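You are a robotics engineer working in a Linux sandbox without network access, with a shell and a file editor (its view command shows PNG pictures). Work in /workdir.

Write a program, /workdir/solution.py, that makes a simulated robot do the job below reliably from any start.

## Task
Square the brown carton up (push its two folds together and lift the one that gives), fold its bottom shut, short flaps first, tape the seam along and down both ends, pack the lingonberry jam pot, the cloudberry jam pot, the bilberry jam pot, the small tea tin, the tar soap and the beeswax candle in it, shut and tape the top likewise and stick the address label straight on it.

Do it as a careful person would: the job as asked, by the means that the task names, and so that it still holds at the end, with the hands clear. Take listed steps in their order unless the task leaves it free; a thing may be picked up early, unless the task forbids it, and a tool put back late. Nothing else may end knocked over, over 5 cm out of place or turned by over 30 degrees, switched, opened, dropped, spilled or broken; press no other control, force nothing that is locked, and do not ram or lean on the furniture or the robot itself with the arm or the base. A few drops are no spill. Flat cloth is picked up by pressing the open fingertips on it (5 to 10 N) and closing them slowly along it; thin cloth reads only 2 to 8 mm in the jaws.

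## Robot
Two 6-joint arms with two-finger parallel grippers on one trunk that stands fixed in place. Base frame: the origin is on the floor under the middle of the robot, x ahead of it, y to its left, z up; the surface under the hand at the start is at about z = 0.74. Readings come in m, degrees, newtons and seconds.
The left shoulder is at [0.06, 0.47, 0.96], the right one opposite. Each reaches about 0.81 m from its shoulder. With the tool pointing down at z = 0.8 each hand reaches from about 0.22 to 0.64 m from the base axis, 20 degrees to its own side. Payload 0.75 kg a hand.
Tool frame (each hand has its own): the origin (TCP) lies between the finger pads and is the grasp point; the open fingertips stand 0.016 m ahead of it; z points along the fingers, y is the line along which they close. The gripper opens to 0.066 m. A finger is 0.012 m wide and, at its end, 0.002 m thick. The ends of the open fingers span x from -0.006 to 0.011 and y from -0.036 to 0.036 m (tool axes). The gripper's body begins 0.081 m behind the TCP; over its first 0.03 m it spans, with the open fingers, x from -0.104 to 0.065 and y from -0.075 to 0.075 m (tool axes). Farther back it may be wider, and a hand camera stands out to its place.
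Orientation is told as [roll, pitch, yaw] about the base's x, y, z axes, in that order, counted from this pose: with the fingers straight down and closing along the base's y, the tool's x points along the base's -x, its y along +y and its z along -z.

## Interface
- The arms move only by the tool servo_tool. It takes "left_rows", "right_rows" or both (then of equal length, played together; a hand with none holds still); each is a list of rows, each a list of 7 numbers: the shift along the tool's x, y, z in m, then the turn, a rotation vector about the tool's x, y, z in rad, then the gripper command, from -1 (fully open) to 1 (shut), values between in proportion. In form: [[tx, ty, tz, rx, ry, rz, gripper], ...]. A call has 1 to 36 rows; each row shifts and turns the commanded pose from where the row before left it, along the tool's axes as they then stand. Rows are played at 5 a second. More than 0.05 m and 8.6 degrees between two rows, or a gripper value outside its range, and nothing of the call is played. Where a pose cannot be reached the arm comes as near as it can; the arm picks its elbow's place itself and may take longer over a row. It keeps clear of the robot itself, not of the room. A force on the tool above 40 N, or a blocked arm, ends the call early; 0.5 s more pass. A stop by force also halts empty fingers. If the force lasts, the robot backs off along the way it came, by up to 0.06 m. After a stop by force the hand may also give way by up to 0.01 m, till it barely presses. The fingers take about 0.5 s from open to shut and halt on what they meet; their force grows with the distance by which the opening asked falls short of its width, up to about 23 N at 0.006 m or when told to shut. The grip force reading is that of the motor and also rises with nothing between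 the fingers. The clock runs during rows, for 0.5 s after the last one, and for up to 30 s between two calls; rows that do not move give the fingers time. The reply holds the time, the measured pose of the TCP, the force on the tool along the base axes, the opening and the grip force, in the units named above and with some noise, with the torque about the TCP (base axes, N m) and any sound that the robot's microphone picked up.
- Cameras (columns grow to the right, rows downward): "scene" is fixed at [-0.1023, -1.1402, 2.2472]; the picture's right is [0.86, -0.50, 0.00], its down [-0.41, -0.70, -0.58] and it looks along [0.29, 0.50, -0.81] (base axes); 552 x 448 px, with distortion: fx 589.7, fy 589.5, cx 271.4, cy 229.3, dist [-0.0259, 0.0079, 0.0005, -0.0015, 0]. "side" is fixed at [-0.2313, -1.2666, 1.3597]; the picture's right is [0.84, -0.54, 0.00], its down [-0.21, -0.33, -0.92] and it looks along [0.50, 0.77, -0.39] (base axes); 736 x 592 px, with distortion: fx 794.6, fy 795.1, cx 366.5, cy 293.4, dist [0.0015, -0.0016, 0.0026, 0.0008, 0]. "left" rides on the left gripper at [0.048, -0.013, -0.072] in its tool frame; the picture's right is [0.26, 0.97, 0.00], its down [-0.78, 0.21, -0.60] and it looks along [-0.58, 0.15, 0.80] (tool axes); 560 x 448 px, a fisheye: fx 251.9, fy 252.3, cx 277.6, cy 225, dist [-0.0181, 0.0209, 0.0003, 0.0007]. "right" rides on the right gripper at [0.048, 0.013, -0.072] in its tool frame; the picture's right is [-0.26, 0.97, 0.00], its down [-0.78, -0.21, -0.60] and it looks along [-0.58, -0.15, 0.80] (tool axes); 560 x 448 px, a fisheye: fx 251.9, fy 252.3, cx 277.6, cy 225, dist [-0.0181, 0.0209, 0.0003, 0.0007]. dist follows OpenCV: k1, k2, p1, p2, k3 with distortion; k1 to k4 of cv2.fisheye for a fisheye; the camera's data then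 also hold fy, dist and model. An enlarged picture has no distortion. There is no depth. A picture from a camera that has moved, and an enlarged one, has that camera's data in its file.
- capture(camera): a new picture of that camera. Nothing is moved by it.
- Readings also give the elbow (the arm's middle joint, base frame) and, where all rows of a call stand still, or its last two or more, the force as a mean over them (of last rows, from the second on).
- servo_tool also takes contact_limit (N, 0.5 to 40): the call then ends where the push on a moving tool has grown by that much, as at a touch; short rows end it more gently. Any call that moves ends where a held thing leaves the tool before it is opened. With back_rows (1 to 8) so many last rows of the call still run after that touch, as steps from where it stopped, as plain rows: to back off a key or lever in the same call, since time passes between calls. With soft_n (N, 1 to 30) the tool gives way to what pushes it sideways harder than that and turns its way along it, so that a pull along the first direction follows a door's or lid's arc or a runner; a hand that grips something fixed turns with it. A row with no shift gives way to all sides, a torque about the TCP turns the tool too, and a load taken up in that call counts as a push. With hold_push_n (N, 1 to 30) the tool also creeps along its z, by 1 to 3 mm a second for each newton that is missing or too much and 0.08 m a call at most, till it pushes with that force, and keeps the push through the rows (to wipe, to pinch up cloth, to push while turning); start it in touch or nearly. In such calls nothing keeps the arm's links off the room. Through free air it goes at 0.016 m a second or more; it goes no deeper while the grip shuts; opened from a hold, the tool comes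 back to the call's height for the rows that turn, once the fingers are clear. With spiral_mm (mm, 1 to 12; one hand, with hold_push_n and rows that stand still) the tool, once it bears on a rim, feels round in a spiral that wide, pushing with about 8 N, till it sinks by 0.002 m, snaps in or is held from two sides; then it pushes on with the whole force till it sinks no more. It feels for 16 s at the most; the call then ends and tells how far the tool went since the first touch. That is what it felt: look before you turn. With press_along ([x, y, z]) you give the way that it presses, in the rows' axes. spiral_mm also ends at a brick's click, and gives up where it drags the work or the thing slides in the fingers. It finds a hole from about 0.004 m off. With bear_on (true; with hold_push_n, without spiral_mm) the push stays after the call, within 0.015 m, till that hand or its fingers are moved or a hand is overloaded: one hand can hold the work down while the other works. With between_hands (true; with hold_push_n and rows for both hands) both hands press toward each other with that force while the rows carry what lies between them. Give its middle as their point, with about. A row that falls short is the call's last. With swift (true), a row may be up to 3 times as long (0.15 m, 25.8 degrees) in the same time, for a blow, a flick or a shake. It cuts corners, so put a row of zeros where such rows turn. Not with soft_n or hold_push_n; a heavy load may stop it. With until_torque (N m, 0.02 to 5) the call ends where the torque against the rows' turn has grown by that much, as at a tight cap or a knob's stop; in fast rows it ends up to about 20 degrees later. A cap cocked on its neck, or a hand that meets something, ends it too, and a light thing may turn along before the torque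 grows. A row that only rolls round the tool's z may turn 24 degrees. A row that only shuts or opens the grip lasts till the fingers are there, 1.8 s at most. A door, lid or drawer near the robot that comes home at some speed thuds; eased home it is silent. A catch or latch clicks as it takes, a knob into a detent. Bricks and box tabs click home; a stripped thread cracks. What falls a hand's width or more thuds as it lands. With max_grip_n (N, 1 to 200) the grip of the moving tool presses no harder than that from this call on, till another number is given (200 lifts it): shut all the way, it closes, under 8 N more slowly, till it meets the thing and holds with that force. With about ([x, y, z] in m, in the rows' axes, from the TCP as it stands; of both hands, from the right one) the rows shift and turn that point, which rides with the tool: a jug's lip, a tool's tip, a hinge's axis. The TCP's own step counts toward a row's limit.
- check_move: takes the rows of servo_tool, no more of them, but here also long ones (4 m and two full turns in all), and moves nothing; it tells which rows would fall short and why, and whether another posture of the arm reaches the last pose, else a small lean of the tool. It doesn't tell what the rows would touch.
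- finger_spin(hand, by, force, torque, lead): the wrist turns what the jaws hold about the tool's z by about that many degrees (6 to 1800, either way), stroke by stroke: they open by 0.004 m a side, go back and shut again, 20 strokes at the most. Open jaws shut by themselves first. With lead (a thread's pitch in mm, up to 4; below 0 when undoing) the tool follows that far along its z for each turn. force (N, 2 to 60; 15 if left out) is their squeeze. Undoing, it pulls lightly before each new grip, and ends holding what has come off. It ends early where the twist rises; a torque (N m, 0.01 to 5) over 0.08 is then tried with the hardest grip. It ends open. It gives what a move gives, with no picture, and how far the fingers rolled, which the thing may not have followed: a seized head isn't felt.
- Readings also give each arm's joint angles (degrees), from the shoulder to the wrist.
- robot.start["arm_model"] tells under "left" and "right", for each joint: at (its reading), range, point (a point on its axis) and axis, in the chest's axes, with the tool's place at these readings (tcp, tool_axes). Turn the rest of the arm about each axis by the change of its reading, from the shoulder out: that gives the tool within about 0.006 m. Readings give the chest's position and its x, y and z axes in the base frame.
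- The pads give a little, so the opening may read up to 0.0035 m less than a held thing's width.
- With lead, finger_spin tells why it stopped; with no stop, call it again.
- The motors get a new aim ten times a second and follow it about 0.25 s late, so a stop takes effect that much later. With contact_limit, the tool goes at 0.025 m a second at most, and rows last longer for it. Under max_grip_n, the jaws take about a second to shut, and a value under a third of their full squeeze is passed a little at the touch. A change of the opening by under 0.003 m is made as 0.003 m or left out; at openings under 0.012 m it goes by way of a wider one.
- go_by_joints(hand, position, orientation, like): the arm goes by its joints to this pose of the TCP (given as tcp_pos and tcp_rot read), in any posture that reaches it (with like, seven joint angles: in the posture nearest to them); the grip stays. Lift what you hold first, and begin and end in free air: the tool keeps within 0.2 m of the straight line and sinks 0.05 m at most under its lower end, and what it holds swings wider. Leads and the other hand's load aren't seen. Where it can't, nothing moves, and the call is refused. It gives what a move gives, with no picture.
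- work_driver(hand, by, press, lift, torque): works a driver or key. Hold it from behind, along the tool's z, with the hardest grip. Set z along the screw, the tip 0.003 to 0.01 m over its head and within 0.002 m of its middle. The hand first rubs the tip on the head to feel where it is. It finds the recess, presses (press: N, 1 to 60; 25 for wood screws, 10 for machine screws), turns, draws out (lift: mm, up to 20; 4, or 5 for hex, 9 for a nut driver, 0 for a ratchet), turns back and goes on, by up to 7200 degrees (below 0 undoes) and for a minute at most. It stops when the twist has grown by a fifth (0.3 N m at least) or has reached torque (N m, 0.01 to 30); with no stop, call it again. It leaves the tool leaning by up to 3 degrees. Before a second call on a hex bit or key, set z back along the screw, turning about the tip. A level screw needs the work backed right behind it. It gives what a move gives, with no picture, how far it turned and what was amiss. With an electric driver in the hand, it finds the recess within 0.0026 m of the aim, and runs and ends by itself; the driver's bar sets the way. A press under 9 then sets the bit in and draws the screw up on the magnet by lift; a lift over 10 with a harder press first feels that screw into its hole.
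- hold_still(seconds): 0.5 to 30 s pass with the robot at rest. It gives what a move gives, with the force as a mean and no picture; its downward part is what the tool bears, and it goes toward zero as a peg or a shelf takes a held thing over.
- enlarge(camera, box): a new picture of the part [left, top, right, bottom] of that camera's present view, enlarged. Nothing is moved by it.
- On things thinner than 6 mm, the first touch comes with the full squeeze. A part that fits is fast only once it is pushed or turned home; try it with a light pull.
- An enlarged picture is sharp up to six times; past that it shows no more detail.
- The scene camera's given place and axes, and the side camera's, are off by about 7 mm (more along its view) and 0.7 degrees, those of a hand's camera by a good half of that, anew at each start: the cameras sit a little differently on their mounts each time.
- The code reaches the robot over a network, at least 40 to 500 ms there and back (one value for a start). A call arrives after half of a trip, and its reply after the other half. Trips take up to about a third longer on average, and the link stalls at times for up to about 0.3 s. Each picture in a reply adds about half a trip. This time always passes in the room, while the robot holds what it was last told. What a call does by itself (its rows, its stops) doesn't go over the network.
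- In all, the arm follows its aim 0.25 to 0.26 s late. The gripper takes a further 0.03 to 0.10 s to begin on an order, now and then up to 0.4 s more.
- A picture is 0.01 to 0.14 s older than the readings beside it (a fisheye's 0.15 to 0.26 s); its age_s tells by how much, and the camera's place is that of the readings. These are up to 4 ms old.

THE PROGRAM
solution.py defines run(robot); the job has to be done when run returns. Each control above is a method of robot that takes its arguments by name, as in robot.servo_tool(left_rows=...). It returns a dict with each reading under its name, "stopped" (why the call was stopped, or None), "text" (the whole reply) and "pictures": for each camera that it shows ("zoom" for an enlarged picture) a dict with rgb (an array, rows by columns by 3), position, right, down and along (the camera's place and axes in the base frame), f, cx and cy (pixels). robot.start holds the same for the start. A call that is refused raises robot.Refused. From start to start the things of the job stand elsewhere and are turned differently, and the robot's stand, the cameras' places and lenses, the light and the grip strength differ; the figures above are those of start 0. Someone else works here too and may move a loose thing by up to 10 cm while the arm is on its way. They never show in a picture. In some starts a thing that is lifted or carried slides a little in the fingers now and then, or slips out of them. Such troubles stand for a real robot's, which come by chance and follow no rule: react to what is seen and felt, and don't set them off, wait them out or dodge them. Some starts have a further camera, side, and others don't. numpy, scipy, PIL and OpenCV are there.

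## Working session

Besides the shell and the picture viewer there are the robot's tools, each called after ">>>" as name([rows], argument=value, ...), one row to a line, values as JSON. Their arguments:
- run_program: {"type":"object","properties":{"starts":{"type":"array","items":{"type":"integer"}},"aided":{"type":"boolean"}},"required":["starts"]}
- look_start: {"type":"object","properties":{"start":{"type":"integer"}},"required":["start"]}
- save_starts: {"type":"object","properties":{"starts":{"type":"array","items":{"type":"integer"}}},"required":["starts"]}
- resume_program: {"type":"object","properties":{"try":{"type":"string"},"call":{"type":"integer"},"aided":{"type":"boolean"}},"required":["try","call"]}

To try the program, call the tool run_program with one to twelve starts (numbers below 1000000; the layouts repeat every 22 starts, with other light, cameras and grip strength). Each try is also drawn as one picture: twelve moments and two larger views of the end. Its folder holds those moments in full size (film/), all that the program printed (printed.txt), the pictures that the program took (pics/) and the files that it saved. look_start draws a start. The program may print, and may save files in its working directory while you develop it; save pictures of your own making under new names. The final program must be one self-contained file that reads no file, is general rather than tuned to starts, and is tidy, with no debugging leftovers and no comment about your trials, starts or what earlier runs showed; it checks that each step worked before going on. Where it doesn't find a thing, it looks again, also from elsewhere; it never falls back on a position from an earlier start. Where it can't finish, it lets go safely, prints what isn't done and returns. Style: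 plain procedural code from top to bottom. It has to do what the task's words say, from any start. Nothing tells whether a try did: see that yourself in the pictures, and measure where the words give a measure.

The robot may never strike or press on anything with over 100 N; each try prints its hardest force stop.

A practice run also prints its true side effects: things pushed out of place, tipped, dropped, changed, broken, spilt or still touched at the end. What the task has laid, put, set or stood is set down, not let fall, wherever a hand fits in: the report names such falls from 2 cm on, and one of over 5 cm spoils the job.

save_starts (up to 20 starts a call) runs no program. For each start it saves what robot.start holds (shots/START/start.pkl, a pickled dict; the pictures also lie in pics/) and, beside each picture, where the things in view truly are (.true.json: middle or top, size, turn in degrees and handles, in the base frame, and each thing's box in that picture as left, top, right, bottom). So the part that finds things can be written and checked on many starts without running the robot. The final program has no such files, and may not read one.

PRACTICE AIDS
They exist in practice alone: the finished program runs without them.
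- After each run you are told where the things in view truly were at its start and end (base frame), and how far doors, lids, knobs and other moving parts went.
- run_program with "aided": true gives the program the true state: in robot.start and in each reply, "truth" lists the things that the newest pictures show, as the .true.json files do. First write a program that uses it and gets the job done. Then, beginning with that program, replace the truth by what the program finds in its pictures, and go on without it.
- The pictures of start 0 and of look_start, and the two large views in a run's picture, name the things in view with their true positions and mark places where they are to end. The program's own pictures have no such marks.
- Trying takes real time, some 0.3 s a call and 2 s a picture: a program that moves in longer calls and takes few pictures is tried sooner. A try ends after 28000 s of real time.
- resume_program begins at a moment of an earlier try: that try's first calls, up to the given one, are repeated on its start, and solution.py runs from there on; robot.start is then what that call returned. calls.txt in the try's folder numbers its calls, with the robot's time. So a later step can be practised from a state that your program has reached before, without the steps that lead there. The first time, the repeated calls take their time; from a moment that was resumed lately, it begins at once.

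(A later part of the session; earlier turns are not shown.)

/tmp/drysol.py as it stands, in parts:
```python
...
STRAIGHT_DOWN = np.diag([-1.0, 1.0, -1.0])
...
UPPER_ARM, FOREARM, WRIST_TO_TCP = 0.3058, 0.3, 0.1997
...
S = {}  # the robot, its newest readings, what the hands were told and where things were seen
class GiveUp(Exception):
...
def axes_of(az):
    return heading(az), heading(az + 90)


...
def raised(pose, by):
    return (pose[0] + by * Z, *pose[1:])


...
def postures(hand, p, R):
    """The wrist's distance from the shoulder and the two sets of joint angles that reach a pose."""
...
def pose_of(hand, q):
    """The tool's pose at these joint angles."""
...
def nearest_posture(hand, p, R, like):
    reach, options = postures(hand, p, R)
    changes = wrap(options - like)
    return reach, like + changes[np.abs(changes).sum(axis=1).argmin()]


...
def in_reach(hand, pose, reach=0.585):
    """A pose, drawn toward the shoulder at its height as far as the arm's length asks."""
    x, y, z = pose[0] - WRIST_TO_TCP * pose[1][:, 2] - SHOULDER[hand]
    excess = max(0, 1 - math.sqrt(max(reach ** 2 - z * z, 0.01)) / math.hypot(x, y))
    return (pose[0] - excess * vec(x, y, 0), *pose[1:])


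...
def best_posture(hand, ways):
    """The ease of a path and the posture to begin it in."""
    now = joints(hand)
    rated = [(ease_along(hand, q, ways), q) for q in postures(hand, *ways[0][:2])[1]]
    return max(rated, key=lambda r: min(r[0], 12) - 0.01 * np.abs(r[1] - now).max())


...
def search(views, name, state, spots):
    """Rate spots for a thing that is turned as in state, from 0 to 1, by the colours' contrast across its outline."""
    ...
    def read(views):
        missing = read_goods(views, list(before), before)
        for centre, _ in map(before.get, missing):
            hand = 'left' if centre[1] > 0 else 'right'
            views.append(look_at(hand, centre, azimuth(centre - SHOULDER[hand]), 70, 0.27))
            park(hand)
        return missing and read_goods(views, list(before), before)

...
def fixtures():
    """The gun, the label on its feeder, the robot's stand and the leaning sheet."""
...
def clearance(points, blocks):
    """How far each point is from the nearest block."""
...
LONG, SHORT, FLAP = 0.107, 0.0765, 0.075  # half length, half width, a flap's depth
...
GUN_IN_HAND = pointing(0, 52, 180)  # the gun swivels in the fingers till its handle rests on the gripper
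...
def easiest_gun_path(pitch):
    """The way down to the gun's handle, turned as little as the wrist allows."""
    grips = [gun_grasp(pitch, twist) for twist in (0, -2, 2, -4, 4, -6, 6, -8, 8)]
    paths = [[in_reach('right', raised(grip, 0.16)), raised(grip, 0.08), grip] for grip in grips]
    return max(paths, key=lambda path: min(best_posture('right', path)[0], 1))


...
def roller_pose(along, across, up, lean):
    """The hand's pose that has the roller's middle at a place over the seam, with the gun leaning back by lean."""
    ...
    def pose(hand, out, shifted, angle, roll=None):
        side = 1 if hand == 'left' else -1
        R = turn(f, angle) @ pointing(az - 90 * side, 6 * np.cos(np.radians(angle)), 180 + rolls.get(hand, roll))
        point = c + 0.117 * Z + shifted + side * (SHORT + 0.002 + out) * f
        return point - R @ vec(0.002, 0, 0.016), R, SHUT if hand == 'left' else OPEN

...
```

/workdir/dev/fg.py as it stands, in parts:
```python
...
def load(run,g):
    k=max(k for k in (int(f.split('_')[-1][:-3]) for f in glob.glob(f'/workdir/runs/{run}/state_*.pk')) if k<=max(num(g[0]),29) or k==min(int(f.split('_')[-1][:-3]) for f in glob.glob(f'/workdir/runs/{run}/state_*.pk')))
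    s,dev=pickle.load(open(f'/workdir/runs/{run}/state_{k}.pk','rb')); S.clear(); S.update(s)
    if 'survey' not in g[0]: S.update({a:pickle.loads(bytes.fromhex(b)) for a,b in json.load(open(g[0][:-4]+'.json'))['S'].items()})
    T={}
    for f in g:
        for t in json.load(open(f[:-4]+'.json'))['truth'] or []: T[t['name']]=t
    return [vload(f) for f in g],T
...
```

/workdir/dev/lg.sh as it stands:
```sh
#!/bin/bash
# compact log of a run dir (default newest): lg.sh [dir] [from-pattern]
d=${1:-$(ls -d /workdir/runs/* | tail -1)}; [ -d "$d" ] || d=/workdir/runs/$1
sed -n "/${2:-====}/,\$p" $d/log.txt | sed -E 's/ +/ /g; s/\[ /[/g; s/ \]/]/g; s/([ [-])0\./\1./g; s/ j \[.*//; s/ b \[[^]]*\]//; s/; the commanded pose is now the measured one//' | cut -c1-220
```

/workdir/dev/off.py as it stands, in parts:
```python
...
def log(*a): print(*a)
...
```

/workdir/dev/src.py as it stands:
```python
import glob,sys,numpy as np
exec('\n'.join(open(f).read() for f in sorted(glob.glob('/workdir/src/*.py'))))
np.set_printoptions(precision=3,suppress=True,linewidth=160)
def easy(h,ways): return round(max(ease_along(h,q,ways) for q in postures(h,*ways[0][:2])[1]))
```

View /workdir/v/m.png

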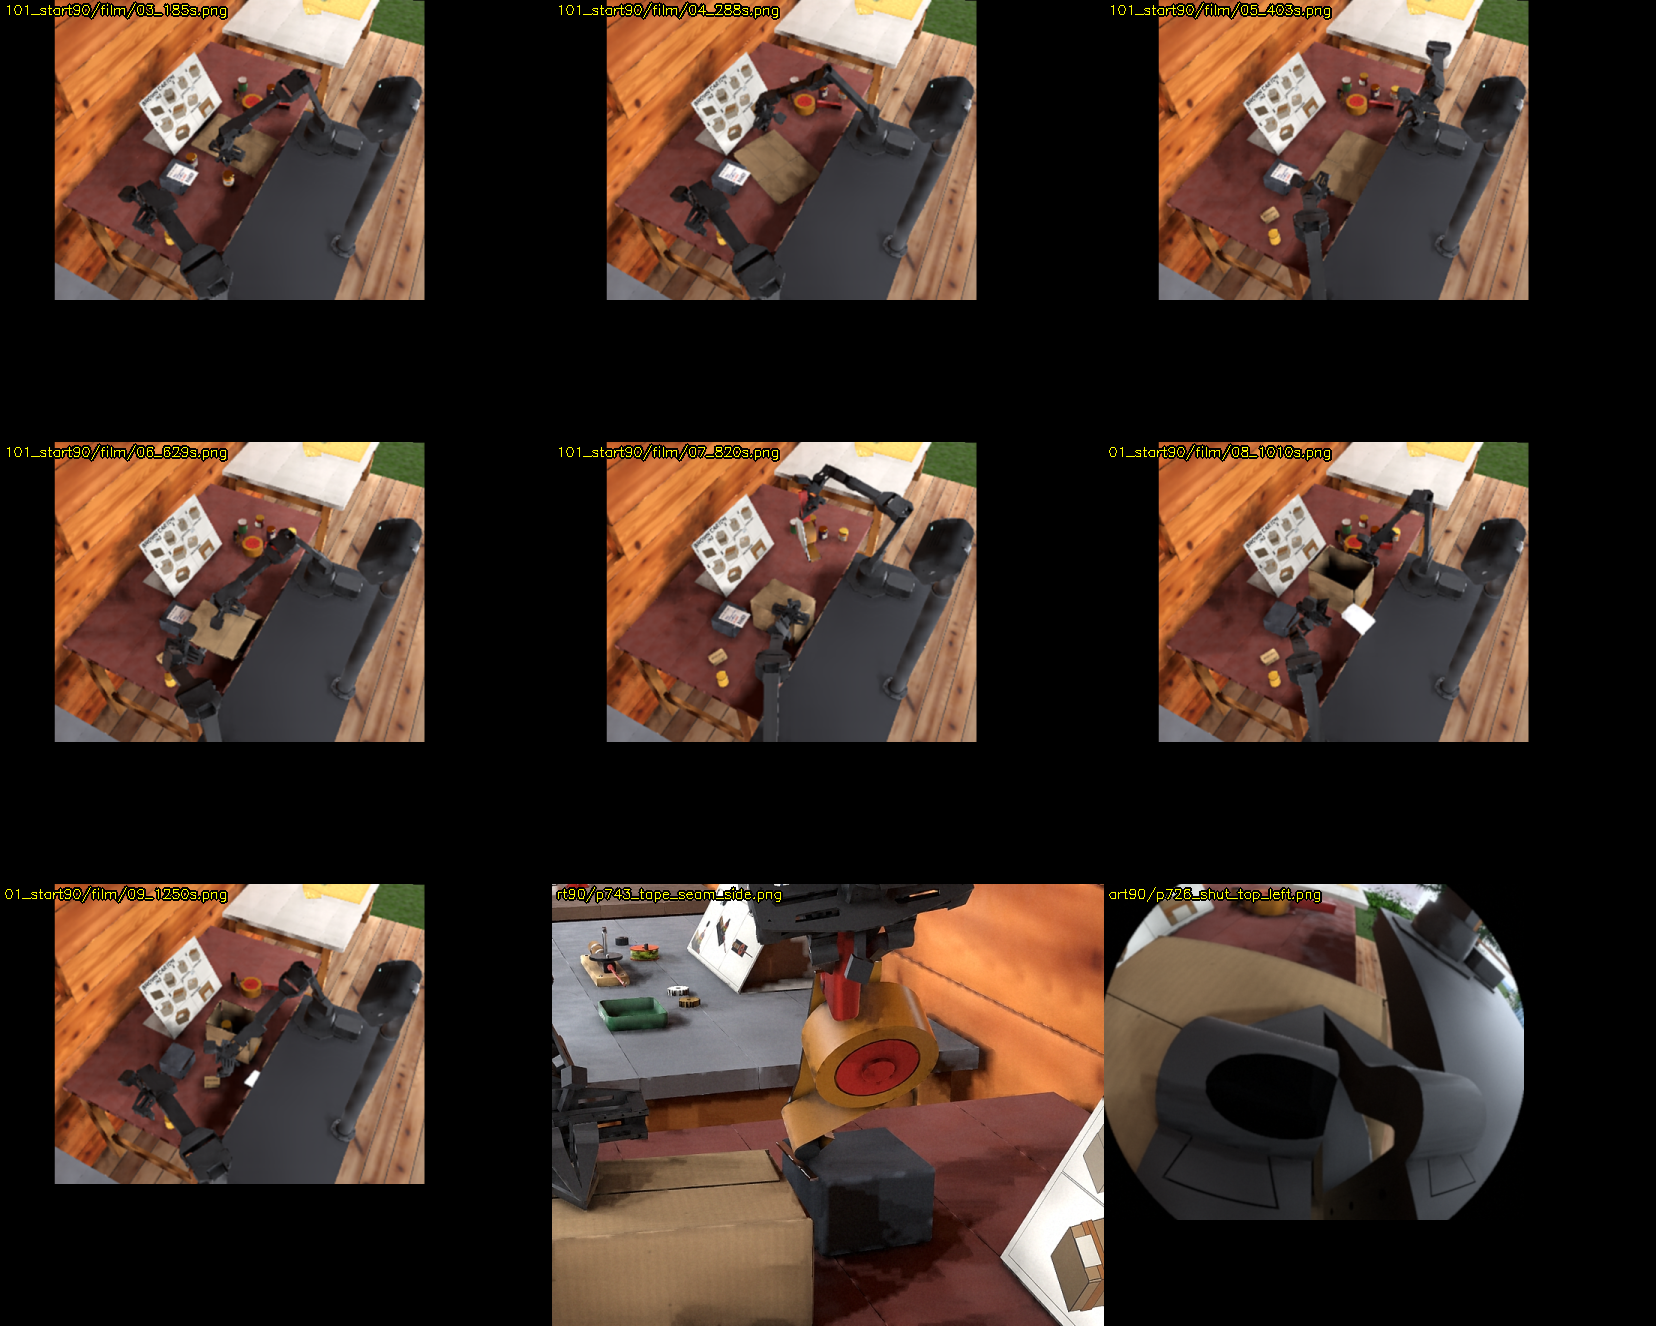

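```bash
cd /workdir; for r in 101_start89 101_start91 101_start90; do grep -A1 -m1 "@" <(sed -n '/==== *shut_top/,$p' runs/$r/log.txt | sed -n '/==== *tape_seam/,$p') | cut -c1-200; done; grep -A1 -m1 "@" <(sed -n '/==== *tape_seam/,$p' runs/101_start90/log.txt) | cut -c1-200; grep -n "def peek_roller" -A22 dev/aid.py | cut -c1-220; bash dev/lg.sh 101_start90 '==== *turn_over' | grep -v "look_round\|park:" | head -60 | cut -c1-170
```

```text
  @631 bt=90 K=93 ft=89 lb=90 lt=90 L=87 [0.391, -0.034, 0.79] -8.0 90
   ROLLER true [143.   2. -17.] lean 8 tilt 99 yaw 0 read [143.   7. -17.] box [ 0.382 -0.11   0.74 ] -8.0
  @614 bt=90 K=93 ft=90 lb=90 lt=90 L=87 [0.384, -0.03, 0.79] -6.0 90
   ROLLER true [144.   4. -15.] lean 8 tilt 99 yaw 0 read [142.  10. -17.] box [ 0.378 -0.107  0.74 ] -6.0
  @743 bt=90 K=92 ft=90 lb=90 lt=90 L=88 [0.34, -0.041, 0.79] -6.0 90
   ROLLER true [141. 121.  -0.] lean 8 tilt 125 yaw 6 read [143.  10. -15.] box [ 0.336 -0.118  0.74 ] -6.0
  @401 bb=90 K=93 fb=90 lb=90 rb=90 R=87 [0.341, -0.051, 0.864] 174.0 90
   ROLLER true [145.   4. -15.] lean 8 tilt 99 yaw 2 read [144.   9. -16.] box [ 0.33  -0.127  0.74 ] -6.0
==== turn_over 483 t973 00:53:17
[484] t975 travel:306 l p [.361 .319 1.053] e [1 -1 -7] [1 1 0] F [4 -3 0] gap 0
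[485] t979 T roll_box:2171 l p [.345 .016 .953] e [2 0 -3] [1 1 0] F [0 -2 3] gap 0
 detour right (0, .12)
[487] t985 travel:316 r p [.312 -.272 .955] e [-2 1 -2] [0 0 1] F [2 1 4] gap 66
[487] t985 T roll_box:2171 r p [.312 -.272 .955] e [-2 1 -2] [0 0 1] F [2 1 4] gap 66
rolls {'left': 0, 'right': -10}
[488] t987 both:2164 l p [.337 -.014 .847] e [-3 6 -9] [2 1 0] F [-5 6 5] gap 0
[488] t987 both:2164 r p [.312 -.243 .852] e [-5 -1 -4] [0 1 0] F [-3 -2 6] gap 66
[489] t989 both:2164 l p [.34 -.019 .853] e [0 0 -3] [0 0 0] F [-4 5 4] gap 0
[489] t989 both:2164 r p [.32 -.215 .855] e [0 -1 -2] [0 1 0] F [-4 -2 0] gap 66
[490] t990 both:2164 l p [.357 -.025 .857] e [19 11 0] [0 0 2] F [-7 20 8] gap 0
[490] t990 both:2164 r p [.331 -.213 .855] e [10 -12 -2] [0 1 -2] F [-6 -15 2] gap 66
[491] t993 both:2164 l p [.35 -.024 .941] e [12 12 -16] [1 1 1] F [8 4 -8] gap 0
[491] t993 both:2164 r p [.33 -.212 .956] e [9 -11 -1] [0 0 -1] F [6 -9 -8] gap 66
[492] t995 both:2164 l p [.339 -.074 .965] e [6 16 9] [0 0 0] F [-7 22 3] gap 0
[492] t995 both:2164 r p [.317 -.262 .956] e [1 -8 -1] [0 0 0] F [10 -10 -9] gap 66
[493] t998 both:2164 l p [.334 -.076 .96] e [1 14 3] [0 -1 0] F [-6 18 3] gap 0
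[493] t998 both:2164 r p [.311 -.264 .959] e [-5 -9 2] [0 0 0] F [-4 -13 -1] gap 66
[494] t1001 both:2164 l p [.342 -.075 .956] e [11 15 -1] [0 0 1] F [4 9 1] gap 0
[494] t1001 both:2164 r p [.313 -.261 .959] e [-1 -8 2] [0 -1 1] F [3 -12 -3] gap 66
[495] t1004 both:2164 l p [.337 -.073 .946] e [6 16 -13] [1 1 0] F [9 5 -7] gap 0
[495] t1004 both:2164 r p [.311 -.26 .958] e [-4 -6 -2] [0 0 1] F [2 -13 -8] gap 66
[496] t1007 both:2164 l p [.332 -.072 .96] e [-1 18 -1] [0 0 0] F [-1 16 -3] gap 0
[496] t1007 both:2164 r p [.312 -.259 .958] e [-6 -5 -2] [0 0 0] F [-6 -13 -5] gap 66
[497] t1010 both:2164 l p [.339 -.073 .962] e [5 17 2] [0 0 0] F [10 3 -5] gap 0
[497] t1010 both:2164 r p [.318 -.26 .962] e [1 -7 1] [0 0 0] F [5 -12 -8] gap 66
[498] t1013 both:2164 l p [.33 -.071 .851] e [-3 19 7] [0 -1 0] F [-3 18 5] gap 0
[498] t1013 both:2164 r p [.31 -.259 .849] e [-7 -5 6] [0 0 1] F [-7 -12 6] gap 66
[499] t1015 both:2164 l p [.333 -.07 .816] e [0 20 2] [0 0 0] F [-4 19 5] gap 0
[499] t1015 both:2164 r p [.315 -.259 .814] e [-2 -5 0] [0 0 0] F [-8 -11 7] gap 66
[500] t1016 roll_box:2185 l p [.319 -.065 .81] e [-16 1 -4] [0 0 -2] F [3 -6 -3] gap 0
[500] t1016 roll_box:2185 r p [.316 -.278 .814] e [1 1 0] [0 0 0] F [3 1 -3] gap 66
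[501] t1018 roll_box:2185 l p [.32 -.03 .832] e [-19 1 -12] [1 1 -2] F [6 -7 -8] gap 0
[501] t1018 roll_box:2185 r p [.31 -.312 .839] e [-1 2 -4] [0 0 0] F [5 0 -9] gap 66
[502] t1020 roll_box:2185 l p [.326 -.012 .975] e [-15 -1 -9] [1 1 -2] F [8 -7 -6] gap 0
[502] t1020 roll_box:2185 r p [.307 -.332 .979] e [-2 2 -5] [0 1 0] F [1 1 -6] gap 66
[503] t1022 travel:306 l p [.326 -.012 .974] e [-15 -1 -10] [1 1 -2] F [9 -8 -5] gap 66
 detour right (0.06, 0)
[505] t1027 travel:304 r p [.309 -.332 1.037] e [0 1 -6] [0 1 0] F [-1 0 -6] gap 66
[506] t1032 T look_at:905 r p [.193 -.29 1.113] e [1 -1 -8] [-1 0 0] F [1 1 -5] gap 66
[508] t1034 T look_at:905 l p [.19 -.017 1.085] e [-2 3 -10] [2 1 0] F [-1 10 -4] gap 66
[510] t1036 T look_at:905 r p [.193 -.29 1.114] e [1 -1 -8] [-1 0 0] F [2 0 -6] gap 66
 box [.302 -.172 .338 92.611 3.703 -.693 .815 7.947] .81
 ERR find_box -9,-1,+0.3 tilt 90 f-1/0 n8/0 l1/-1 r4/1 at [.302 -.172] 0 cpu 4
==== pack 512 t1039 00:54:57
[513] t1044 T slide_box:2207 r p [.298 -.253 .967] e [-4 -4 -5] [-1 1 0] F [-6 -5 -2] gap 66
[514] t1045 slide_box:2208 r p [.303 -.25 .943] e [1 -1 1] [0 0 0] F [1 0 5] gap 66
[515] t1048 slide_box:2210 r p [.301 -.25 .842] e [-1 -1 0] [0 0 0] F [2 0 4] gap 66
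[516] t1050 slide_box:2212 r p [.301 -.25 .841] e [-2 -1 -1] [0 0 0] F [-4 -2 4] gap 2
[517] t1053 slide_box:2213 r p [.361 -.323 .841] e [-7 4 -1] [0 0 1] F [-8 -1 6] gap 2
[518] t1054 slide_box:2215 r p [.363 -.324 .841] e [-4 2 -1] [0 0 1] F [-11 -2 9] gap 2
[519] t1056 slide_box:2216 r p [.364 -.325 .841] e [-3 1 -1] [0 0 0] F [-8 -1 8] gap 39
[520] t1058 lift_off:1409 r p [.365 -.331 .959] e [-2 -4 -13] [-1 2 -1] F [0 1 -6] gap 39
[521] t1061 T look_at:905 l p [.224 -.095 1.084] e [-3 2 -11] [2 1 0] F [-3 15 -5] gap 66
[523] t1062 travel:306 r p [.365 -.33 .96] e [-2 -3 -12] [-1 1 -1] F [3 1 -4] gap 66
[524] t1064 T look_at:905 r p [.247 -.366 1.12] e [1 0 -1] [-1 0 0] F [4 3 5] gap 66
 box [.369 -.245 -.813 93.009 1.58 -.117 1.163 6.431] .9
 ERR find_box -6,+2,+0.2 tilt 90 f-0/0 n6/0 l1/-1 r2/-0 at [.369 -.245] -1 cpu 3
[527] t1072 T pick_up:1145 r p [.473 -.772 .961] e [-4 3 -8] [1 1 0] F [-11 8 -2] gap 66
```

```bash
cd /workdir; cat dev/off.py; cat > dev/t21.py <<'E'
exec(open('/workdir/dev/off.py').read())
import re
seen={}
for d in sorted(glob.glob('/workdir/runs/1*_start*')+glob.glob('/workdir/runs/099_start*'),reverse=True):
    L=int(d.split('start')[1])%22
    m=re.search(r'==== turn_over (\d+)',open(d+'/log.txt').read()) if os.path.exists(d+'/log.txt') else None
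    if not m: continue
    s,dev=pickle.load(open(f'{d}/state_{m.group(1)}.pk','rb')); S.update(s)
    c,az=S['box']; e,f=axes_of(az)
    rim=np.array([c+a*LONG*e+b*SHORT*f for a in np.linspace(-1,1,11) for b in np.linspace(-1,1,11)])
    F=fixtures()
    print(L,d[-11:],'box',c[:2].round(3),round(az),'place',S['box place'][0][:2].round(3),'label',S['label'][0][:2].round(3),round(S['label'][1]),'table',S['table'][0].round(3),'clear label %.0f feeder %.0f sheet %.0f'%tuple(1000*clearance(rim,b).min() for b in ([F[3]],[F[2]],F[5:])))
E
sed -i '1a import os' dev/t21.py; python3 dev/t21.py | sort -n; grep -n "^LONG\|^HIGH\|^LOW\|^FLAP" src/*.py
```

```text
# offline harness: real perception code on saved pictures
exec(open('/workdir/dev/src.py').read()); sys.path.insert(0,'/workdir/dev'); from mont import mont
import json,pickle,os,time
def fresh(): S.clear(); S.update(offsets={h:np.zeros(15) for h in HANDS},doubt=first_doubt(),heard='',tone=dict.fromkeys(HANDS,TABLE_TONE))
def vload(f):
    global call
    p=json.load(open(f[:-4]+'.json')); p['rgb']=cv2.imread(f)[...,::-1].copy(); h='left' if f.endswith('left.png') else 'right'; S['now']=p['now']
    call=lambda *a,**k:{'pictures':{h:p}}
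    v=look(h); v['file']=f; return v
def num(f): return int(os.path.basename(f).split('_')[0][1:])
def truth_near(f,span=6):
    T={}
    for g in sorted(glob.glob(os.path.dirname(f)+'/p[0-9]*.json'),key=num):
        if ('survey' in f and 'survey' in g) or ('survey' not in f and num(f)<=num(g)<=num(f)+span):
            for t in json.load(open(g))['truth'] or []: T.setdefault(t['name'].replace('brown carton ',''),t)
    return T
def draw(v,states,k=2):
    im=cv2.resize(v['rgb'][...,::-1],None,fx=k,fy=k,interpolation=cv2.INTER_CUBIC); fr=cv2.resize(v['free'],None,fx=k,fy=k); im[fr<.5]=im[fr<.5]*0.6
    for n,s in states.items():
        m=match(v,n,s,1.5)
        for (u,w),g,r in zip(m['uv'],m['weight'],m['rim']): cv2.circle(im,(int((u+.5)*k),int((w+.5)*k)),2 if r else 1,(255,255,0) if g>.4 else (255,0,255),-1)
    return im
def pics(run,stage,h='[lr]*t'): return sorted(glob.glob(f'/workdir/runs/{run}/p*_{stage}_{h}.png'),key=num)
def log(*a): print(*a)
def true_states(T):
    o={}
    for n,t in T.items():
        k={'red tape gun':'gun','address label':'label','brown carton':'carton'}.get(n,n)
        if k in GOODS or k in('gun','label','carton'): o[k]=vec(*t['centre'][:2],t['yaw']+90*(k=='label'))
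    return o
def report(T):
    out=[]
    for k,s in true_states(T).items():
        p=S['goods'].get(k) if k in GOODS else S.get(k)
        out.append(k[:4]+(' MISSING' if p is None else ' %+.0f,%+.0f'%tuple((p[0][:2]-s[:2])*1000)+('' if k in GOODS and k!=SOAP else ',%+.1f'%wrap(p[1]-s[2],180 if k==SOAP else 360))))
    return ' | '.join(out)
src/b_zfind.py:12:FLAPS = ('right', 'far', 'left', 'near')
src/d_carton.py:3:LONG, SHORT, FLAP = 0.107, 0.0765, 0.075  # half length, half width, a flap's depth
src/d_carton.py:6:HIGH, LOW = 0.172, 0.099  # the upper creases over the table: standing on open flaps, standing on its bottom
src/d_carton.py:300:LOWER_TIP, UPPER_TIP, UNDER_TIP = vec(0.002, 0.036, 0.016), vec(0.002, -0.035, 0.016), vec(-0.004, 0, 0.016)
```

```bash
cd /workdir; ls runs | tail -5; python3 - <<'E'
import glob,re,os
for d in sorted(glob.glob('/workdir/runs/101_start9*'))[:2]:
    print(d,re.findall(r'==== *turn_over *(\d+)',open(d+'/log.txt').read()))
E
sed -i 's/==== turn_over (/==== *turn_over *(/' dev/t21.py; python3 dev/t21.py | sort -n
```

```text
101_start91
101_start93
101_start94
101_start95
101_start96
/workdir/runs/101_start90 ['483']
/workdir/runs/101_start91 ['357']
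0 099_start66 box [ 0.368 -0.131] -8 place [ 0.37  -0.115] label [ 0.598 -0.047] -4 table 0.258 clear label 54 feeder 77 sheet 218
0 101_start88 box [ 0.384 -0.129] -8 place [ 0.374 -0.115] label [ 0.598 -0.046] -4 table 0.262 clear label 38 feeder 61 sheet 203
1 099_start67 box [ 0.373 -0.126] -6 place [ 0.374 -0.115] label [ 0.605 -0.02 ] 0 table 0.262 clear label 61 feeder 84 sheet 229
1 101_start89 box [ 0.373 -0.123] -8 place [ 0.374 -0.115] label [ 0.603 -0.02 ] 0 table 0.262 clear label 57 feeder 79 sheet 227
2 099_start68 box [ 0.33  -0.124] -7 place [ 0.33  -0.115] label [ 0.509 -0.022] 1 table 0.213 clear label 6 feeder 29 sheet 193
2 100_start68 box [ 0.332 -0.123] -7 place [ 0.33  -0.115] label [ 0.509 -0.023] 1 table 0.213 clear label 5 feeder 28 sheet 192
2 101_start90 box [ 0.329 -0.128] -6 place [ 0.33  -0.115] label [ 0.506 -0.022] 1 table 0.213 clear label 7 feeder 30 sheet 192
3 101_start91 box [ 0.373 -0.123] -7 place [ 0.374 -0.115] label [ 0.605 -0.021] 0 table 0.262 clear label 59 feeder 82 sheet 228
4 099_start70 box [ 0.361 -0.122] -6 place [ 0.37  -0.115] label [0.544 0.032] -21 table 0.213 clear label 70 feeder 48 sheet 192
4 100_start70 box [ 0.372 -0.125] -11 place [ 0.37  -0.115] label [0.542 0.033] -20 table 0.213 clear label 76 feeder 54 sheet 175
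5 099_start71 box [ 0.34  -0.139] -10 place [ 0.34  -0.115] label [ 0.544 -0.024] 20 table 0.213 clear label 43 feeder 66 sheet 233
5 101_start93 box [ 0.335 -0.125] -7 place [ 0.34  -0.115] label [ 0.54  -0.024] 20 table 0.213 clear label 41 feeder 64 sheet 235
6 101_start94 box [ 0.418 -0.107] -6 place [ 0.42  -0.095] label [0.599 0.139] -11 table 0.308 clear label 153 feeder 131 sheet 196
7 101_start95 box [ 0.389 -0.121] -6 place [ 0.374 -0.115] label [ 0.58  -0.069] -18 table 0.262 clear label 13 feeder 32 sheet 228
8 099_start74 box [ 0.378 -0.129] -7 place [ 0.374 -0.115] label [ 0.603 -0.023] 0 table 0.262 clear label 53 feeder 76 sheet 160
8 101_start96 box [ 0.371 -0.127] -8 place [ 0.37  -0.115] label [ 0.603 -0.022] 0 table 0.258 clear label 58 feeder 81 sheet 166
11 099_start77 box [ 0.367 -0.117] -7 place [ 0.37  -0.115] label [0.626 0.159] -3 table 0.258 clear label 197 feeder 187 sheet 263
12 100_start78 box [ 0.433 -0.105] -9 place [ 0.42  -0.095] label [0.652 0.129] 0 table 0.308 clear label 144 feeder 133 sheet 116
13 099_start79 box [ 0.378 -0.124] -8 place [ 0.37  -0.115] label [ 0.602 -0.119] 0 table 0.258 clear label 53 feeder 74 sheet 233
14 099_start80 box [ 0.384 -0.128] -9 place [ 0.374 -0.115] label [0.616 0.112] -10 table 0.262 clear label 162 feeder 146 sheet 240
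14 100_start80 box [ 0.383 -0.125] -7 place [ 0.374 -0.115] label [0.615 0.112] -10 table 0.262 clear label 157 feeder 141 sheet 243
15 100_start81 box [ 0.379 -0.128] -8 place [ 0.374 -0.115] label [ 0.645 -0.119] -12 table 0.262 clear label 95 feeder 117 sheet 242
16 100_start82 box [ 0.42  -0.101] -8 place [ 0.42  -0.095] label [0.626 0.042] 9 table 0.308 clear label 54 feeder 68 sheet 237
17 100_start83 box [ 0.376 -0.127] -8 place [ 0.37  -0.115] label [0.564 0.065] 14 table 0.213 clear label 84 feeder 84 sheet 191
18 101_start84 box [ 0.427 -0.104] -10 place [ 0.42  -0.095] label [0.655 0.131] 0 table 0.308 clear label 149 feeder 140 sheet 212
19 100_start85 box [ 0.371 -0.12 ] -8 place [ 0.37  -0.115] label [ 0.572 -0.021] -5 table 0.213 clear label 25 feeder 47 sheet 210
20 100_start86 box [ 0.37  -0.128] -8 place [ 0.37  -0.115] label [ 0.557 -0.016] 17 table 0.213 clear label 26 feeder 49 sheet 184
21 101_start87 box [ 0.375 -0.128] -6 place [ 0.374 -0.115] label [ 0.587 -0.03 ] 2 table 0.262 clear label 42 feeder 65 sheet 262
```

```bash
cd /workdir; for d in runs/10[01]_start*; do echo -n "${d: -7} "; bash dev/lg.sh $d '==== *turn_over' | grep -A12 "^rolls" | grep "both:" | sed -n '3,8p' | sed -E 's/.* ([lr]) p \[[^]]*\] e (\[[^]]*\]).*/\1\2/' | tr '\n' ' '; echo; done
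```

```text
start68 l[0 0 -2] r[-1 -1 -1] l[0 0 0] r[0 0 0] l[17 14 -10] r[6 -13 -4] 
start70 l[0 1 -4] r[-1 -2 -2] l[15 12 -1] r[6 -11 -1] l[11 13 -17] r[6 -10 -4] 
start78 l[0 0 -5] r[1 0 -1] l[16 14 -3] r[8 -12 -1] l[10 16 -15] r[6 -10 -8] 
start80 l[-1 1 -6] r[-1 0 -1] l[15 12 -3] r[7 -11 -1] l[11 14 -15] r[5 -10 -6] 
start81 l[-1 1 -4] r[-1 -1 0] l[14 12 -2] r[7 -10 0] l[10 13 -20] r[6 -8 -6] 
start82 l[0 1 -4] r[0 -1 -1] l[15 15 -3] r[7 -12 -1] l[9 16 -19] r[5 -9 -8] 
start83 l[1 0 -3] r[1 0 0] l[18 12 -1] r[7 -11 -1] l[10 15 -17] r[5 -10 -7] 
start84 
start85 l[0 1 -4] r[-1 -1 -1] l[17 13 -1] r[6 -11 -1] l[11 14 -16] r[5 -10 -5] 
start86 l[-1 1 -4] r[-1 -2 -1] l[15 14 -2] r[6 -12 -1] l[12 16 -18] r[6 -10 -7] 
start84 l[-2 1 -7] r[-1 -1 0] l[15 15 -4] r[7 -11 1] l[11 16 -16] r[4 -10 -9] 
start87 l[0 1 -4] r[-3 -1 0] l[18 13 -2] r[7 -12 0] l[11 14 -15] r[5 -11 -7] 
start88 l[-2 1 -5] r[0 -2 0] l[15 13 -1] r[8 -12 0] l[11 14 -16] r[5 -10 -5] 
start89 l[-1 1 -5] r[-1 -2 -2] l[16 13 -2] r[7 -12 -2] l[11 15 -15] r[5 -11 -5] 
start90 l[0 0 -3] r[0 -1 -2] l[19 11 0] r[10 -12 -2] l[12 12 -16] r[9 -11 -1] 
start91 l[-1 1 -4] r[-1 0 0] l[17 14 -3] r[8 -12 0] l[13 15 -14] r[6 -11 -7] 
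start93 l[-1 0 -4] r[-1 1 -1] l[19 14 -2] r[9 -12 -1] l[11 15 -20] r[8 -11 -4] 
start94 l[-1 1 -4] r[-1 -1 -2] l[15 13 -2] r[8 -12 -2] l[10 15 -17] r[5 -10 -10] 
start95 l[0 0 -4] r[1 -1 0] l[14 13 -2] r[9 -11 0] l[10 13 -15] r[7 -11 -8] 
start96 l[-1 0 -2] r[-1 -1 0] l[18 13 -2] r[7 -12 0] l[11 15 -18] r[6 -10 -5] 
```

```bash
cd /workdir; python3 - <<'E'
import glob,re,os,numpy as np
rows=[]
for d in sorted(glob.glob('/workdir/runs/0[6-9]*_start*')+glob.glob('/workdir/runs/1*_start*')):
    if not os.path.exists(d+'/log.txt'): continue
    for part in re.split(r'==== *tape_seam',open(d+'/log.txt').read())[1:]:
        part=part.split('====')[0]
        m=re.search(r'ROLLER true \[([^]]*)\] lean (-?\d+) tilt (-?\d+) yaw (-?\d+) read \[([^]]*)\]',part)
        if m: rows.append((d[14:],(np.array(m.group(1).split(),float)-np.array(m.group(5).split(),float)).round(),int(m.group(3)),int(m.group(4))))
print(len(rows)); import collections
print(sorted(collections.Counter(r[2] for r in rows).items()))
for r in rows:
    if abs(r[1][1])>14 or abs(r[1][0])>8 or abs(r[1][2])>8: print(r)
E
```

```text
119
[(67, 1), (76, 1), (78, 1), (85, 1), (88, 1), (89, 3), (90, 2), (91, 8), (92, 2), (93, 1), (94, 4), (95, 1), (96, 4), (97, 7), (98, 13), (99, 21), (100, 28), (101, 13), (102, 2), (103, 3), (104, 1), (125, 1)]
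('085_start14', array([ 9., 22., -1.]), 95, 5)
('085_start14', array([ 7., 15.,  1.]), 94, 4)
('085_start8', array([-11.,  20.,   3.]), 97, 0)
('085_start8', array([ 2., 33., 12.]), 100, -1)
('087_start1', array([-1., 33., -4.]), 102, 1)
('089_start11', array([ 5.,  4., -9.]), 100, 1)
('092_start15', array([13., -3., 11.]), 67, 63)
('092_start3', array([  3., -24.,   3.]), 93, 3)
('092_start3', array([  1., -32.,   3.]), 91, 2)
('092_start5', array([  9., -13.,   1.]), 96, 4)
('093_start30', array([  8., -28.,   4.]), 94, 9)
('093_start32', array([ 1., 15.,  1.]), 103, 2)
('094_start28', array([ 3., 24.,  7.]), 97, 0)
('094_start34', array([  3., -19.,   4.]), 94, 0)
('094_start41', array([  5., -33.,   2.]), 90, 2)
('095_start47', array([  3., -34.,   2.]), 90, -1)
('095_start47', array([  3., -48.,   4.]), 85, 0)
('095_start49', array([ 15., -20.,   2.]), 94, 9)
('095_start49', array([  5., -49.,   4.]), 89, 8)
('095_start56', array([  1., -37.,   5.]), 88, 0)
('095_start56', array([  7., -28.,   5.]), 92, 3)
('095_start64', array([  3., -40.,   3.]), 89, 1)
('095_start64', array([  1., -30.,   2.]), 91, 0)
('099_start66', array([  4., -29.,   1.]), 91, 3)
('099_start66', array([  2., -28.,   2.]), 91, 3)
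('099_start67', array([ 4., 18., -2.]), 103, 3)
('099_start68', array([  9., -15.,   3.]), 97, 4)
('099_start71', array([ 2., 22.,  4.]), 104, 4)
('099_start78', array([  7., -44.,   6.]), 89, 7)
('099_start79', array([  8., -17.,   3.]), 96, 7)
('099_start80', array([ 4., 19.,  0.]), 103, 1)
('100_start78', array([  3., -24.,   3.]), 91, 2)
('100_start81', array([  3., -78.,  16.]), 76, 0)
('100_start82', array([  3., -27.,   3.]), 91, 0)
('100_start82', array([  1., -31.,   4.]), 91, 2)
('101_start87', array([  4., -16.,   3.]), 97, 3)
('101_start90', array([ -2., 111.,  15.]), 125, 6)
('101_start91', array([  7., -15.,   2.]), 96, 4)
('101_start94', array([  4., -32.,   2.]), 91, 3)
('101_start94', array([  4., -26.,   3.]), 92, 1)
('101_start95', array([  5., -79.,  13.]), 78, 3)
```

```bash
cd /workdir; python3 - <<'E'
import glob,re,os,numpy as np
for d in sorted(glob.glob('/workdir/runs/09[5-9]*_start*')+glob.glob('/workdir/runs/1*_start*')):
    if not os.path.exists(d+'/log.txt'): continue
    for part in re.split(r'==== *tape_seam',open(d+'/log.txt').read())[1:]:
        part=part.split('====')[0]
        M=re.findall(r'ROLLER true \[([^]]*)\] lean (-?\d+) tilt (-?\d+) yaw (-?\d+) read \[([^]]*)\]',part)
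        e=[int((np.array(m[0].split(),float)-np.array(m[4].split(),float))[1]) for m in M]
        if e and (max(e)-min(e)>22): print(d[14:],e[:22], 'GAVE' in part)
E
```

```text
099_start78 [-44, -46, -44, -59, -60, -60, -58, -62, -60, -60, -58, -67, -67, -69, -65, -69, -70, -70, -71, -66] True
099_start79 [-17, -23, -25, -26, -27, -26, -27, -27, -29, -41, -27, -25] False
100_start78 [-24, -20, -8, -8, -9, -9, -6, -4, -6, -5, -4, -3, -1, 7] False
100_start81 [-78, -81, -65, -61, -62, -55, -54, -23, -22, -21, -23, -19, -11, -13, -38, -33, -23, -23, -22, -38, -39, -33] False
101_start95 [-79, -81, -76, -61, -59, -59, -59, -41, -37, -38, -41, -40, -41, -40, -39, -34, -48] False
```

```bash
cd /workdir; sed -n '1,175p' src/b_see.py | cut -c1-200
```

```text
# ---------------------------------------------------------------- pictures

COLOURS = {  # ranges of log(red / green), log(green / blue) and log brightness
    'table': ((0.38, 0.8), (-0.08, 0.23), (2.9, 5.2)), 'card': ((0.08, 0.4), (0.17, 0.47), (3.6, 5.6)),
    'brown': ((0.3, 0.8), (0.3, 1.2), (2.9, 5.2)), 'white': ((-0.12, 0.12), (-0.12, 0.12), (4.9, 6)),
    'yellow': ((0, 0.4), (0.55, 1.3), (4.45, 5.6)), 'orange': ((0.33, 0.7), (0.55, 2), (4.1, 5.4)),
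    'red': ((0.85, 2), (-0.5, 0.35), (3.2, 5.2)), 'purple': ((0.25, 0.9), (-1, -0.15), (2.9, 5)),
    'green': ((-1, 0), (0.17, 0.7), (2.9, 5.2)), 'shaded table': ((0.66, 1.2), (0.15, 0.48), (2.5, 3.85))}
TABLE_TONE = vec(0.54, 0.075, 4.98)  # the table's two colour ratios and its log red, as COLOURS expects them
ARM_SPREAD = np.r_[0.9, 0.6, 0.6, 2.6, 2.2, 2.1, [0.015] * 3, [0.0035] * 3, [0.006] * 3]  # joints, foot, camera mount
PICTURE_SPREAD = np.r_[[0.0015] * 3, [0.005] * 3]
FINGER = np.array([(0.01, 0, 0.016), (-0.005, 0, 0.016), (-0.026, 0, -0.066), (0.017, 0.048, -0.04), (0.01, 0.05, -0.066)])


def offset_effects(hand, q, point):
    """How a point of the hand's camera shifts and turns with each of the arm's offsets."""
    moved = [offset_pose(hand, (point, np.eye(3)), q, change) for change in 0.01 * np.eye(9)]
    return np.c_[np.array([np.r_[p - point, rotvec_of(R)] for p, R in moved]).T * 100, np.kron(np.eye(2), pose_of(hand, q)[1])]


def first_doubt():
    """The covariance of both arms' offsets before any picture: they cancel for a lowered tool ahead of its shoulder."""
    sureness = []
    for hand in HANDS:
        point = SHOULDER[hand] + vec(0.34, 0, -0.11)
        effects = offset_effects(hand, postures(hand, point, STRAIGHT_DOWN)[1][0], point)[:3] * (np.arange(15) < 9) / 0.002
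        sureness.append(np.diag(ARM_SPREAD ** -2) + effects.T @ effects)
    return np.linalg.inv(block_diag(*sureness))


def place_camera(view, offsets, own=np.zeros(6)):
    eye, axes = offset_pose(view['hand'], view['read'], view['q'], offsets)
    error = view['effects'][:, 9:] @ offsets[9:] + own
    view['eye'], view['axes'] = eye + error[:3], spin(error[3:]) @ axes


def project(view, points):
    d = (points - view['eye']) @ view['axes']
    r = np.hypot(d[..., 0], d[..., 1]) + 1e-9
    angle = np.arctan2(r, d[..., 2])
    radius = angle * np.polyval([*view['dist'][::-1], 1], np.minimum(angle ** 2, 2))
    return d[..., :2] * (radius / r)[..., None] * (view['f'], view['fy']) + (view['cx'], view['cy'])


def pixels(image, uv):
    """An image's values at an array of places. Ratings are stored as bytes and read from 0 to 1."""
    places = uv.reshape(-1, 2).astype(np.float32)
    rows = np.resize(places, (len(places) // 512 + 1, 512, 2))
    values = cv2.remap(image, rows, None, cv2.INTER_LINEAR).reshape(-1, *image.shape[2:])
    return values[:len(places)].reshape(uv.shape[:-1] + image.shape[2:]) / np.float32(255 if image.dtype == np.uint8 else 1)


def log_colours(view):
    return np.log(cv2.GaussianBlur(view['rgb'].astype(np.float32), (0, 0), 0.9) + 10)


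def sort_colours(view):
    """Rate each pixel for each colour, after taking out the camera's cast."""
    (r, g, b), tone, rated = cv2.split(log_colours(view)), S['tone'][view['hand']], {}
    cast = TABLE_TONE - tone
    tint = np.dstack([r - g + cast[0] / tone[0] * (r - g), g - b + cast[1] / tone[0] * (r - g), (r + g + b) / 3 + 0.7 * cast[2]])
    view['tint'] = tint = tint.astype(np.float32)
    for name, ranges in COLOURS.items():
        low, high = np.float32(ranges).T
        rated[name] = np.clip(np.minimum(tint - low, high - tint).min(axis=2) / 0.08 + 0.5, 0, 1)
    thing, lit = 1 - rated['table'], 1 - rated.pop('shaded table')
    rated.update(carton=np.maximum(rated['card'], 0.6 * rated['brown']), can=thing * lit * (1 - rated['card']), red=lit * rated['red'],
                 dark=np.clip((4 - tint[..., 2]) / 0.6, 0, 1) * thing)
    view.update({name: np.uint8(255 * rating + 0.5) for name, rating in rated.items()})


def in_sight(view, colour):
    """A colour's rating where neither the fingers nor the picture's rim are in the way."""
    return view[colour] * view['free'] / 255


def learn_casts(views):
    """Take each camera's colour cast from how it shows the table."""
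    spots = grid(np.arange(0.33, 0.62, 0.01), np.arange(-0.75, 0.15, 0.01), [TABLE])
    for hand in HANDS:
        samples = [pixels(log_colours(view), project(view, spots))[pixels(view['free'], project(view, spots)) > 0.9]
                   for view in views if view['hand'] == hand]
        r, g, b = np.concatenate(samples).T
        reddish = (r - g > 0.25) & (g - b < 0.45 * (r - g))
        if reddish.sum() > 200:
            S['tone'][hand] = np.median(np.c_[r - g, g - b, r][reddish], axis=0)
    for view in views:
        sort_colours(view)


def look(hand):
    """A picture from a hand's camera, with its colours sorted and the fingers masked."""
    picture = call('capture', camera=hand)['pictures'][hand]
    eye, axes = np.array(picture['position'], float), np.array([picture[k] for k in ('right', 'down', 'along')], float).T
    view = dict(picture, hand=hand, q=joints(hand), read=(eye, axes), eye=eye, axes=axes, effects=offset_effects(hand, joints(hand), eye))
    rows, columns = np.indices(picture['rgb'].shape[:2])
    free = ((np.hypot(columns - view['cx'], rows - view['cy']) < 1.1 * view['f']) & (rows < 405)).astype(np.uint8)
    p, R = read_tool(hand)
    for side in (-1, 1):
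        corners = project(view, p + ((FINGER + gap(hand) / 2 * Y) * (1, side, 1)) @ R.T)
        cv2.fillConvexPoly(free, cv2.convexHull(corners.astype(np.int32)), 0)
    view['free'] = cv2.erode(free, np.ones((13, 13)), borderValue=0).astype(np.float32)
    sort_colours(view)
    place_camera(view, S['offsets'][hand])
    return view


# ---------------------------------------------------------------- shapes
# A thing's state is its x, y and azimuth, and for the carton also the angles of its walls and flaps.

def arc(centre, radius, first, last, count):
    angles = np.radians(np.linspace(first, last, count))
    return centre + radius * np.c_[np.cos(angles), np.sin(angles), 0 * angles]


def cuboid_faces(centre, az, length, width, height):
    e, f = axes_of(az)
    foot = centre + np.outer((1, -1, -1, 1), length * e) + np.outer((1, 1, -1, -1), width * f)
    return [foot + height * Z] + [np.array([foot[k], foot[k - 1], foot[k - 1] + height * Z, foot[k] + height * Z]) for k in range(4)]


def can_faces(centre, radius, height, eye):
    """An upright cylinder's top and the part of its side that faces the eye."""
    way = (eye - centre)[:2]
    half = math.degrees(math.acos(min(0.98, radius / np.linalg.norm(way))))
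    front = arc(centre, radius, azimuth(way) - half, azimuth(way) + half, 9)
    return [arc(centre + height * Z, radius, 0, 342, 20), np.r_[front, front[::-1] + height * Z]]


def carton_faces(middle, e, f, wall_angle, flaps):
    """The walls and flaps of a tube along e x f. Flaps are counted round from the long wall at -f, upper end first."""
    w, long = np.cross(e, f), (LONG + 0.0015) * e
    short = (SHORT + 0.0015) * (math.cos(math.radians(wall_angle)) * e + math.sin(math.radians(wall_angle)) * f)
    corners, faces = [middle - short - long, middle - short + long, middle + short + long, middle + short - long], []
    for k in range(4):
        a, b, hinge = corners[k], corners[(k + 1) % 4], (0.048, 0.044)[k % 2] * w
        along = unit(b - a)
        faces.append(np.array([a - hinge, b - hinge, b + hinge, a + hinge]))
        for end, angle in ((1, math.radians(flaps[k])), (-1, math.radians(flaps[k + 4]))):
            out = FLAP * (math.cos(angle) * end * w + math.sin(angle) * np.cross(w, along))
            p, q = (a + 0.004 * along + end * hinge, b - 0.004 * along + end * hinge)[::end]
            faces.append(np.array([p, q, q + out, p + out]))
    return faces


def shape(name, state, eye):
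    """A thing's faces, each with its colour."""
    c, az = vec(state[0], state[1], TABLE), state[2]
    e, f = axes_of(az)
    if name == 'flat':
        return [('carton', cuboid_faces(c + along * e, az, length, width, height)[0])
                for along, length, width, height in ((-0.03, 0.075, 0.1235, 0.0075), (0.1506, 0.105, 0.1258, 0.0113))]
    if name == 'carton':
        return [('carton', face) for face in carton_faces(c + 0.003 * Z + SHORT * sloping(e, state[3]), e, Z, state[3], [0] * 8)]
    if name == 'box':
        flaps = [*state[4:8]] + [0 if S['crease'] == HIGH else 90] * 4
        return [('carton', face) for face in carton_faces(c + (S['crease'] - 0.048) * Z, e, f, state[3], flaps)]
    if name == 'gun':
        roll = c + 0.036 * e + 0.008 * f + 0.005 * Z
        reds = [arc(roll + 0.047 * Z, 0.036, 0, 342, 20), *cuboid_faces(c - 0.088 * e - 0.018 * f + 0.013 * Z, az, 0.063, 0.01, 0.027)]
        return [('orange', face) for face in can_faces(roll, 0.0555, 0.047, eye)] + [('red', face) for face in reds]
    if name in ('label', 'stuck'):
        return [('white', cuboid_faces(c, az, LABEL_END + 0.0018, 0.0395, LABEL_HEIGHT if name == 'label' else LOW)[0])]
    if name == 'sheet':
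        return [('white', c + 0.003 * Z + np.outer((1, -1, -1, 1), 0.21 * f) + np.outer((0, 0, 1, 1), 0.297 * sloping(e, 60)))]
    if name == SOAP:
        return [('card', face) for face in cuboid_faces(c, az, 0.033, 0.022, 0.026)]
    if name == 'lying ' + SOAP:  # on its long edge
        return [('card', face) for face in cuboid_faces(c, az, 0.033, 0.013, 0.044)]
    height, width, colour = GOODS[name.removeprefix('lying ')]
    colour = 'yellow' if colour == 'yellow' else 'can'
    if name in CANS:
        return [(colour, face) for face in can_faces(c + 0.002 * Z, width / 2, height - 0.0035, eye)]
    middle, T = c + width / 2 * Z, np.c_[Z, f, e if (eye - c) @ e > 0 else -e]
    return [(colour, middle + face @ T.T) for face in can_faces(-height / 2 * Z, width / 2, height, (eye - middle) @ T)]
```

```bash
cd /workdir; cat > dev/t22.py <<'E'
exec(open('/workdir/dev/off.py').read())
import re
for d in ['101_start90','101_start89','100_start81','101_start95','101_start94']:
  d='/workdir/runs/'+d
  for k in re.findall(r'==== *tape_seam *(\d+)',open(d+'/log.txt').read()):
    s,dev=pickle.load(open(f'{d}/state_{k}.pk','rb')); S.update(s); S['cant']=0
    path=easiest_gun_path(85); q0=best_posture('right',path)[1]
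    start=in_reach('right', raised(path[2], 0.24), 0.565); q0=nearest_posture('right',*start,q0)[1]; pose=roller_pose(0.06,-0.2,0.08,10)
    q1=min(postures('right', *pose[:2])[1], key=lambda q: abs(q[4] - q0[4]))
    w0, w1 = (p - WRIST_TO_TCP * R[:, 2] for p, R, *_ in (start, pose)); el=[]
    for s in np.linspace(0, 1, 11):
        w, q = w0 + s * (w1 - w0), q0 + s * (q1 - q0)
        R = pose_of('right', np.r_[postures('right', w - WRIST_TO_TCP * Z, STRAIGHT_DOWN)[1][0][:3], q[3:]])[1]
        G=R@GUN_IN_HAND.T; el.append(round(np.degrees(np.arctan2(G[2,2],-G[2,0]))))
    print(d[-11:],k,S['gun'][0][:2].round(3),round(S['gun'][1]),el)
E
python3 dev/t22.py; grep -h "take_gun\|^ gun\|  gun \[" <(bash dev/lg.sh 101_start90 '==== *tape_seam') | head -20 | cut -c1-150; grep -n "gun" runs/101_start90/log.txt | grep ERR | cut -c1-200
```

```text
101_start90 387 [ 0.414 -0.599] 15 [57, 61, 65, 67, 65, 58, 45, 29, 14, 5, 0]
101_start90 729 [ 0.414 -0.602] 15 [57, 61, 65, 67, 65, 58, 45, 29, 14, 5, 0]
101_start89 277 [ 0.473 -0.682] 10 [57, 61, 65, 67, 66, 59, 46, 29, 14, 5, 0]
101_start89 617 [ 0.473 -0.686] 10 [57, 61, 65, 67, 66, 58, 45, 29, 14, 5, 0]
100_start81 312 [ 0.52  -0.822] 35 [57, 62, 65, 66, 63, 55, 41, 26, 13, 5, 0]
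100_start81 671 [ 0.52  -0.825] 35 [57, 62, 66, 67, 64, 55, 41, 26, 13, 5, 0]
101_start95 299 [ 0.501 -0.763] 13 [57, 61, 65, 68, 66, 59, 46, 29, 14, 5, 0]
101_start95 669 [ 0.503 -0.764] 12 [57, 61, 66, 68, 67, 60, 46, 29, 15, 5, 0]
101_start94 223 [ 0.511 -0.517] 12 [57, 61, 65, 68, 68, 62, 49, 32, 15, 5, 0]
101_start94 620 [ 0.51  -0.518] 11 [57, 60, 65, 68, 68, 62, 49, 32, 16, 5, 0]
[388] t800 T take_gun:1915 r p [.366 -.63 .92] e [0 1 -1] [0 0 0] F [2 0 3] gap 66
 gun [.414 -.602 14.86] .75
[390] t802 take_gun:1919 r p [.367 -.631 .811] e [1 1 0] [0 0 0] F [3 0 4] gap 66
[391] t804 take_gun:1921 r p [.366 -.633 .761] e [-1 0 0] [0 0 0] F [3 0 4] gap 66
[392] t806 take_gun:1922 r p [.366 -.633 .76] e [-1 0 -1] [0 0 0] F [0 -1 5] gap 22
[393] t809 take_gun:1923 r p [.358 -.628 .846] e [-9 5 -15] [1 2 0] F [-1 0 -11] gap 22
[394] t812 take_gun:1924 r p [.364 -.634 .985] e [-3 -1 -16] [1 2 0] F [2 0 -12] gap 22
[730] t1524 T take_gun:1915 r p [.362 -.63 .916] e [-5 3 -5] [0 1 0] F [-6 4 -1] gap 66
 gun [.426 -.608 16.848] .74
[732] t1527 take_gun:1919 r p [.379 -.639 .809] e [-1 1 -2] [0 0 0] F [2 -2 4] gap 66
[733] t1529 take_gun:1921 r p [.378 -.641 .763] e [-1 -1 2] [0 0 0] F [2 -1 4] gap 66
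[734] t1531 take_gun:1922 r p [.378 -.641 .762] e [-1 -1 1] [0 0 0] F [4 -1 8] gap 22
[735] t1534 take_gun:1923 r p [.371 -.636 .845] e [-8 4 -16] [1 2 0] F [1 0 -12] gap 22
[736] t1536 take_gun:1924 r p [.374 -.637 .982] e [-5 3 -19] [1 2 0] F [2 0 -10] gap 22
19:  ERR survey tar  -3,-1,-0.6 | ling -4,+2 | clou -3,+1 | bilb -4,+0 | smal -2,-1 | bees -3,-1 | -2,+2,+0.5 wall 2/None at [ 0.339 -0.326] -4 | gun -0,+4,+1.3 | label -4,+0,+0.3 cpu 42
425:  ERR still_there gun ? cpu 0
845:  ERR still_there gun ? cpu 0
```

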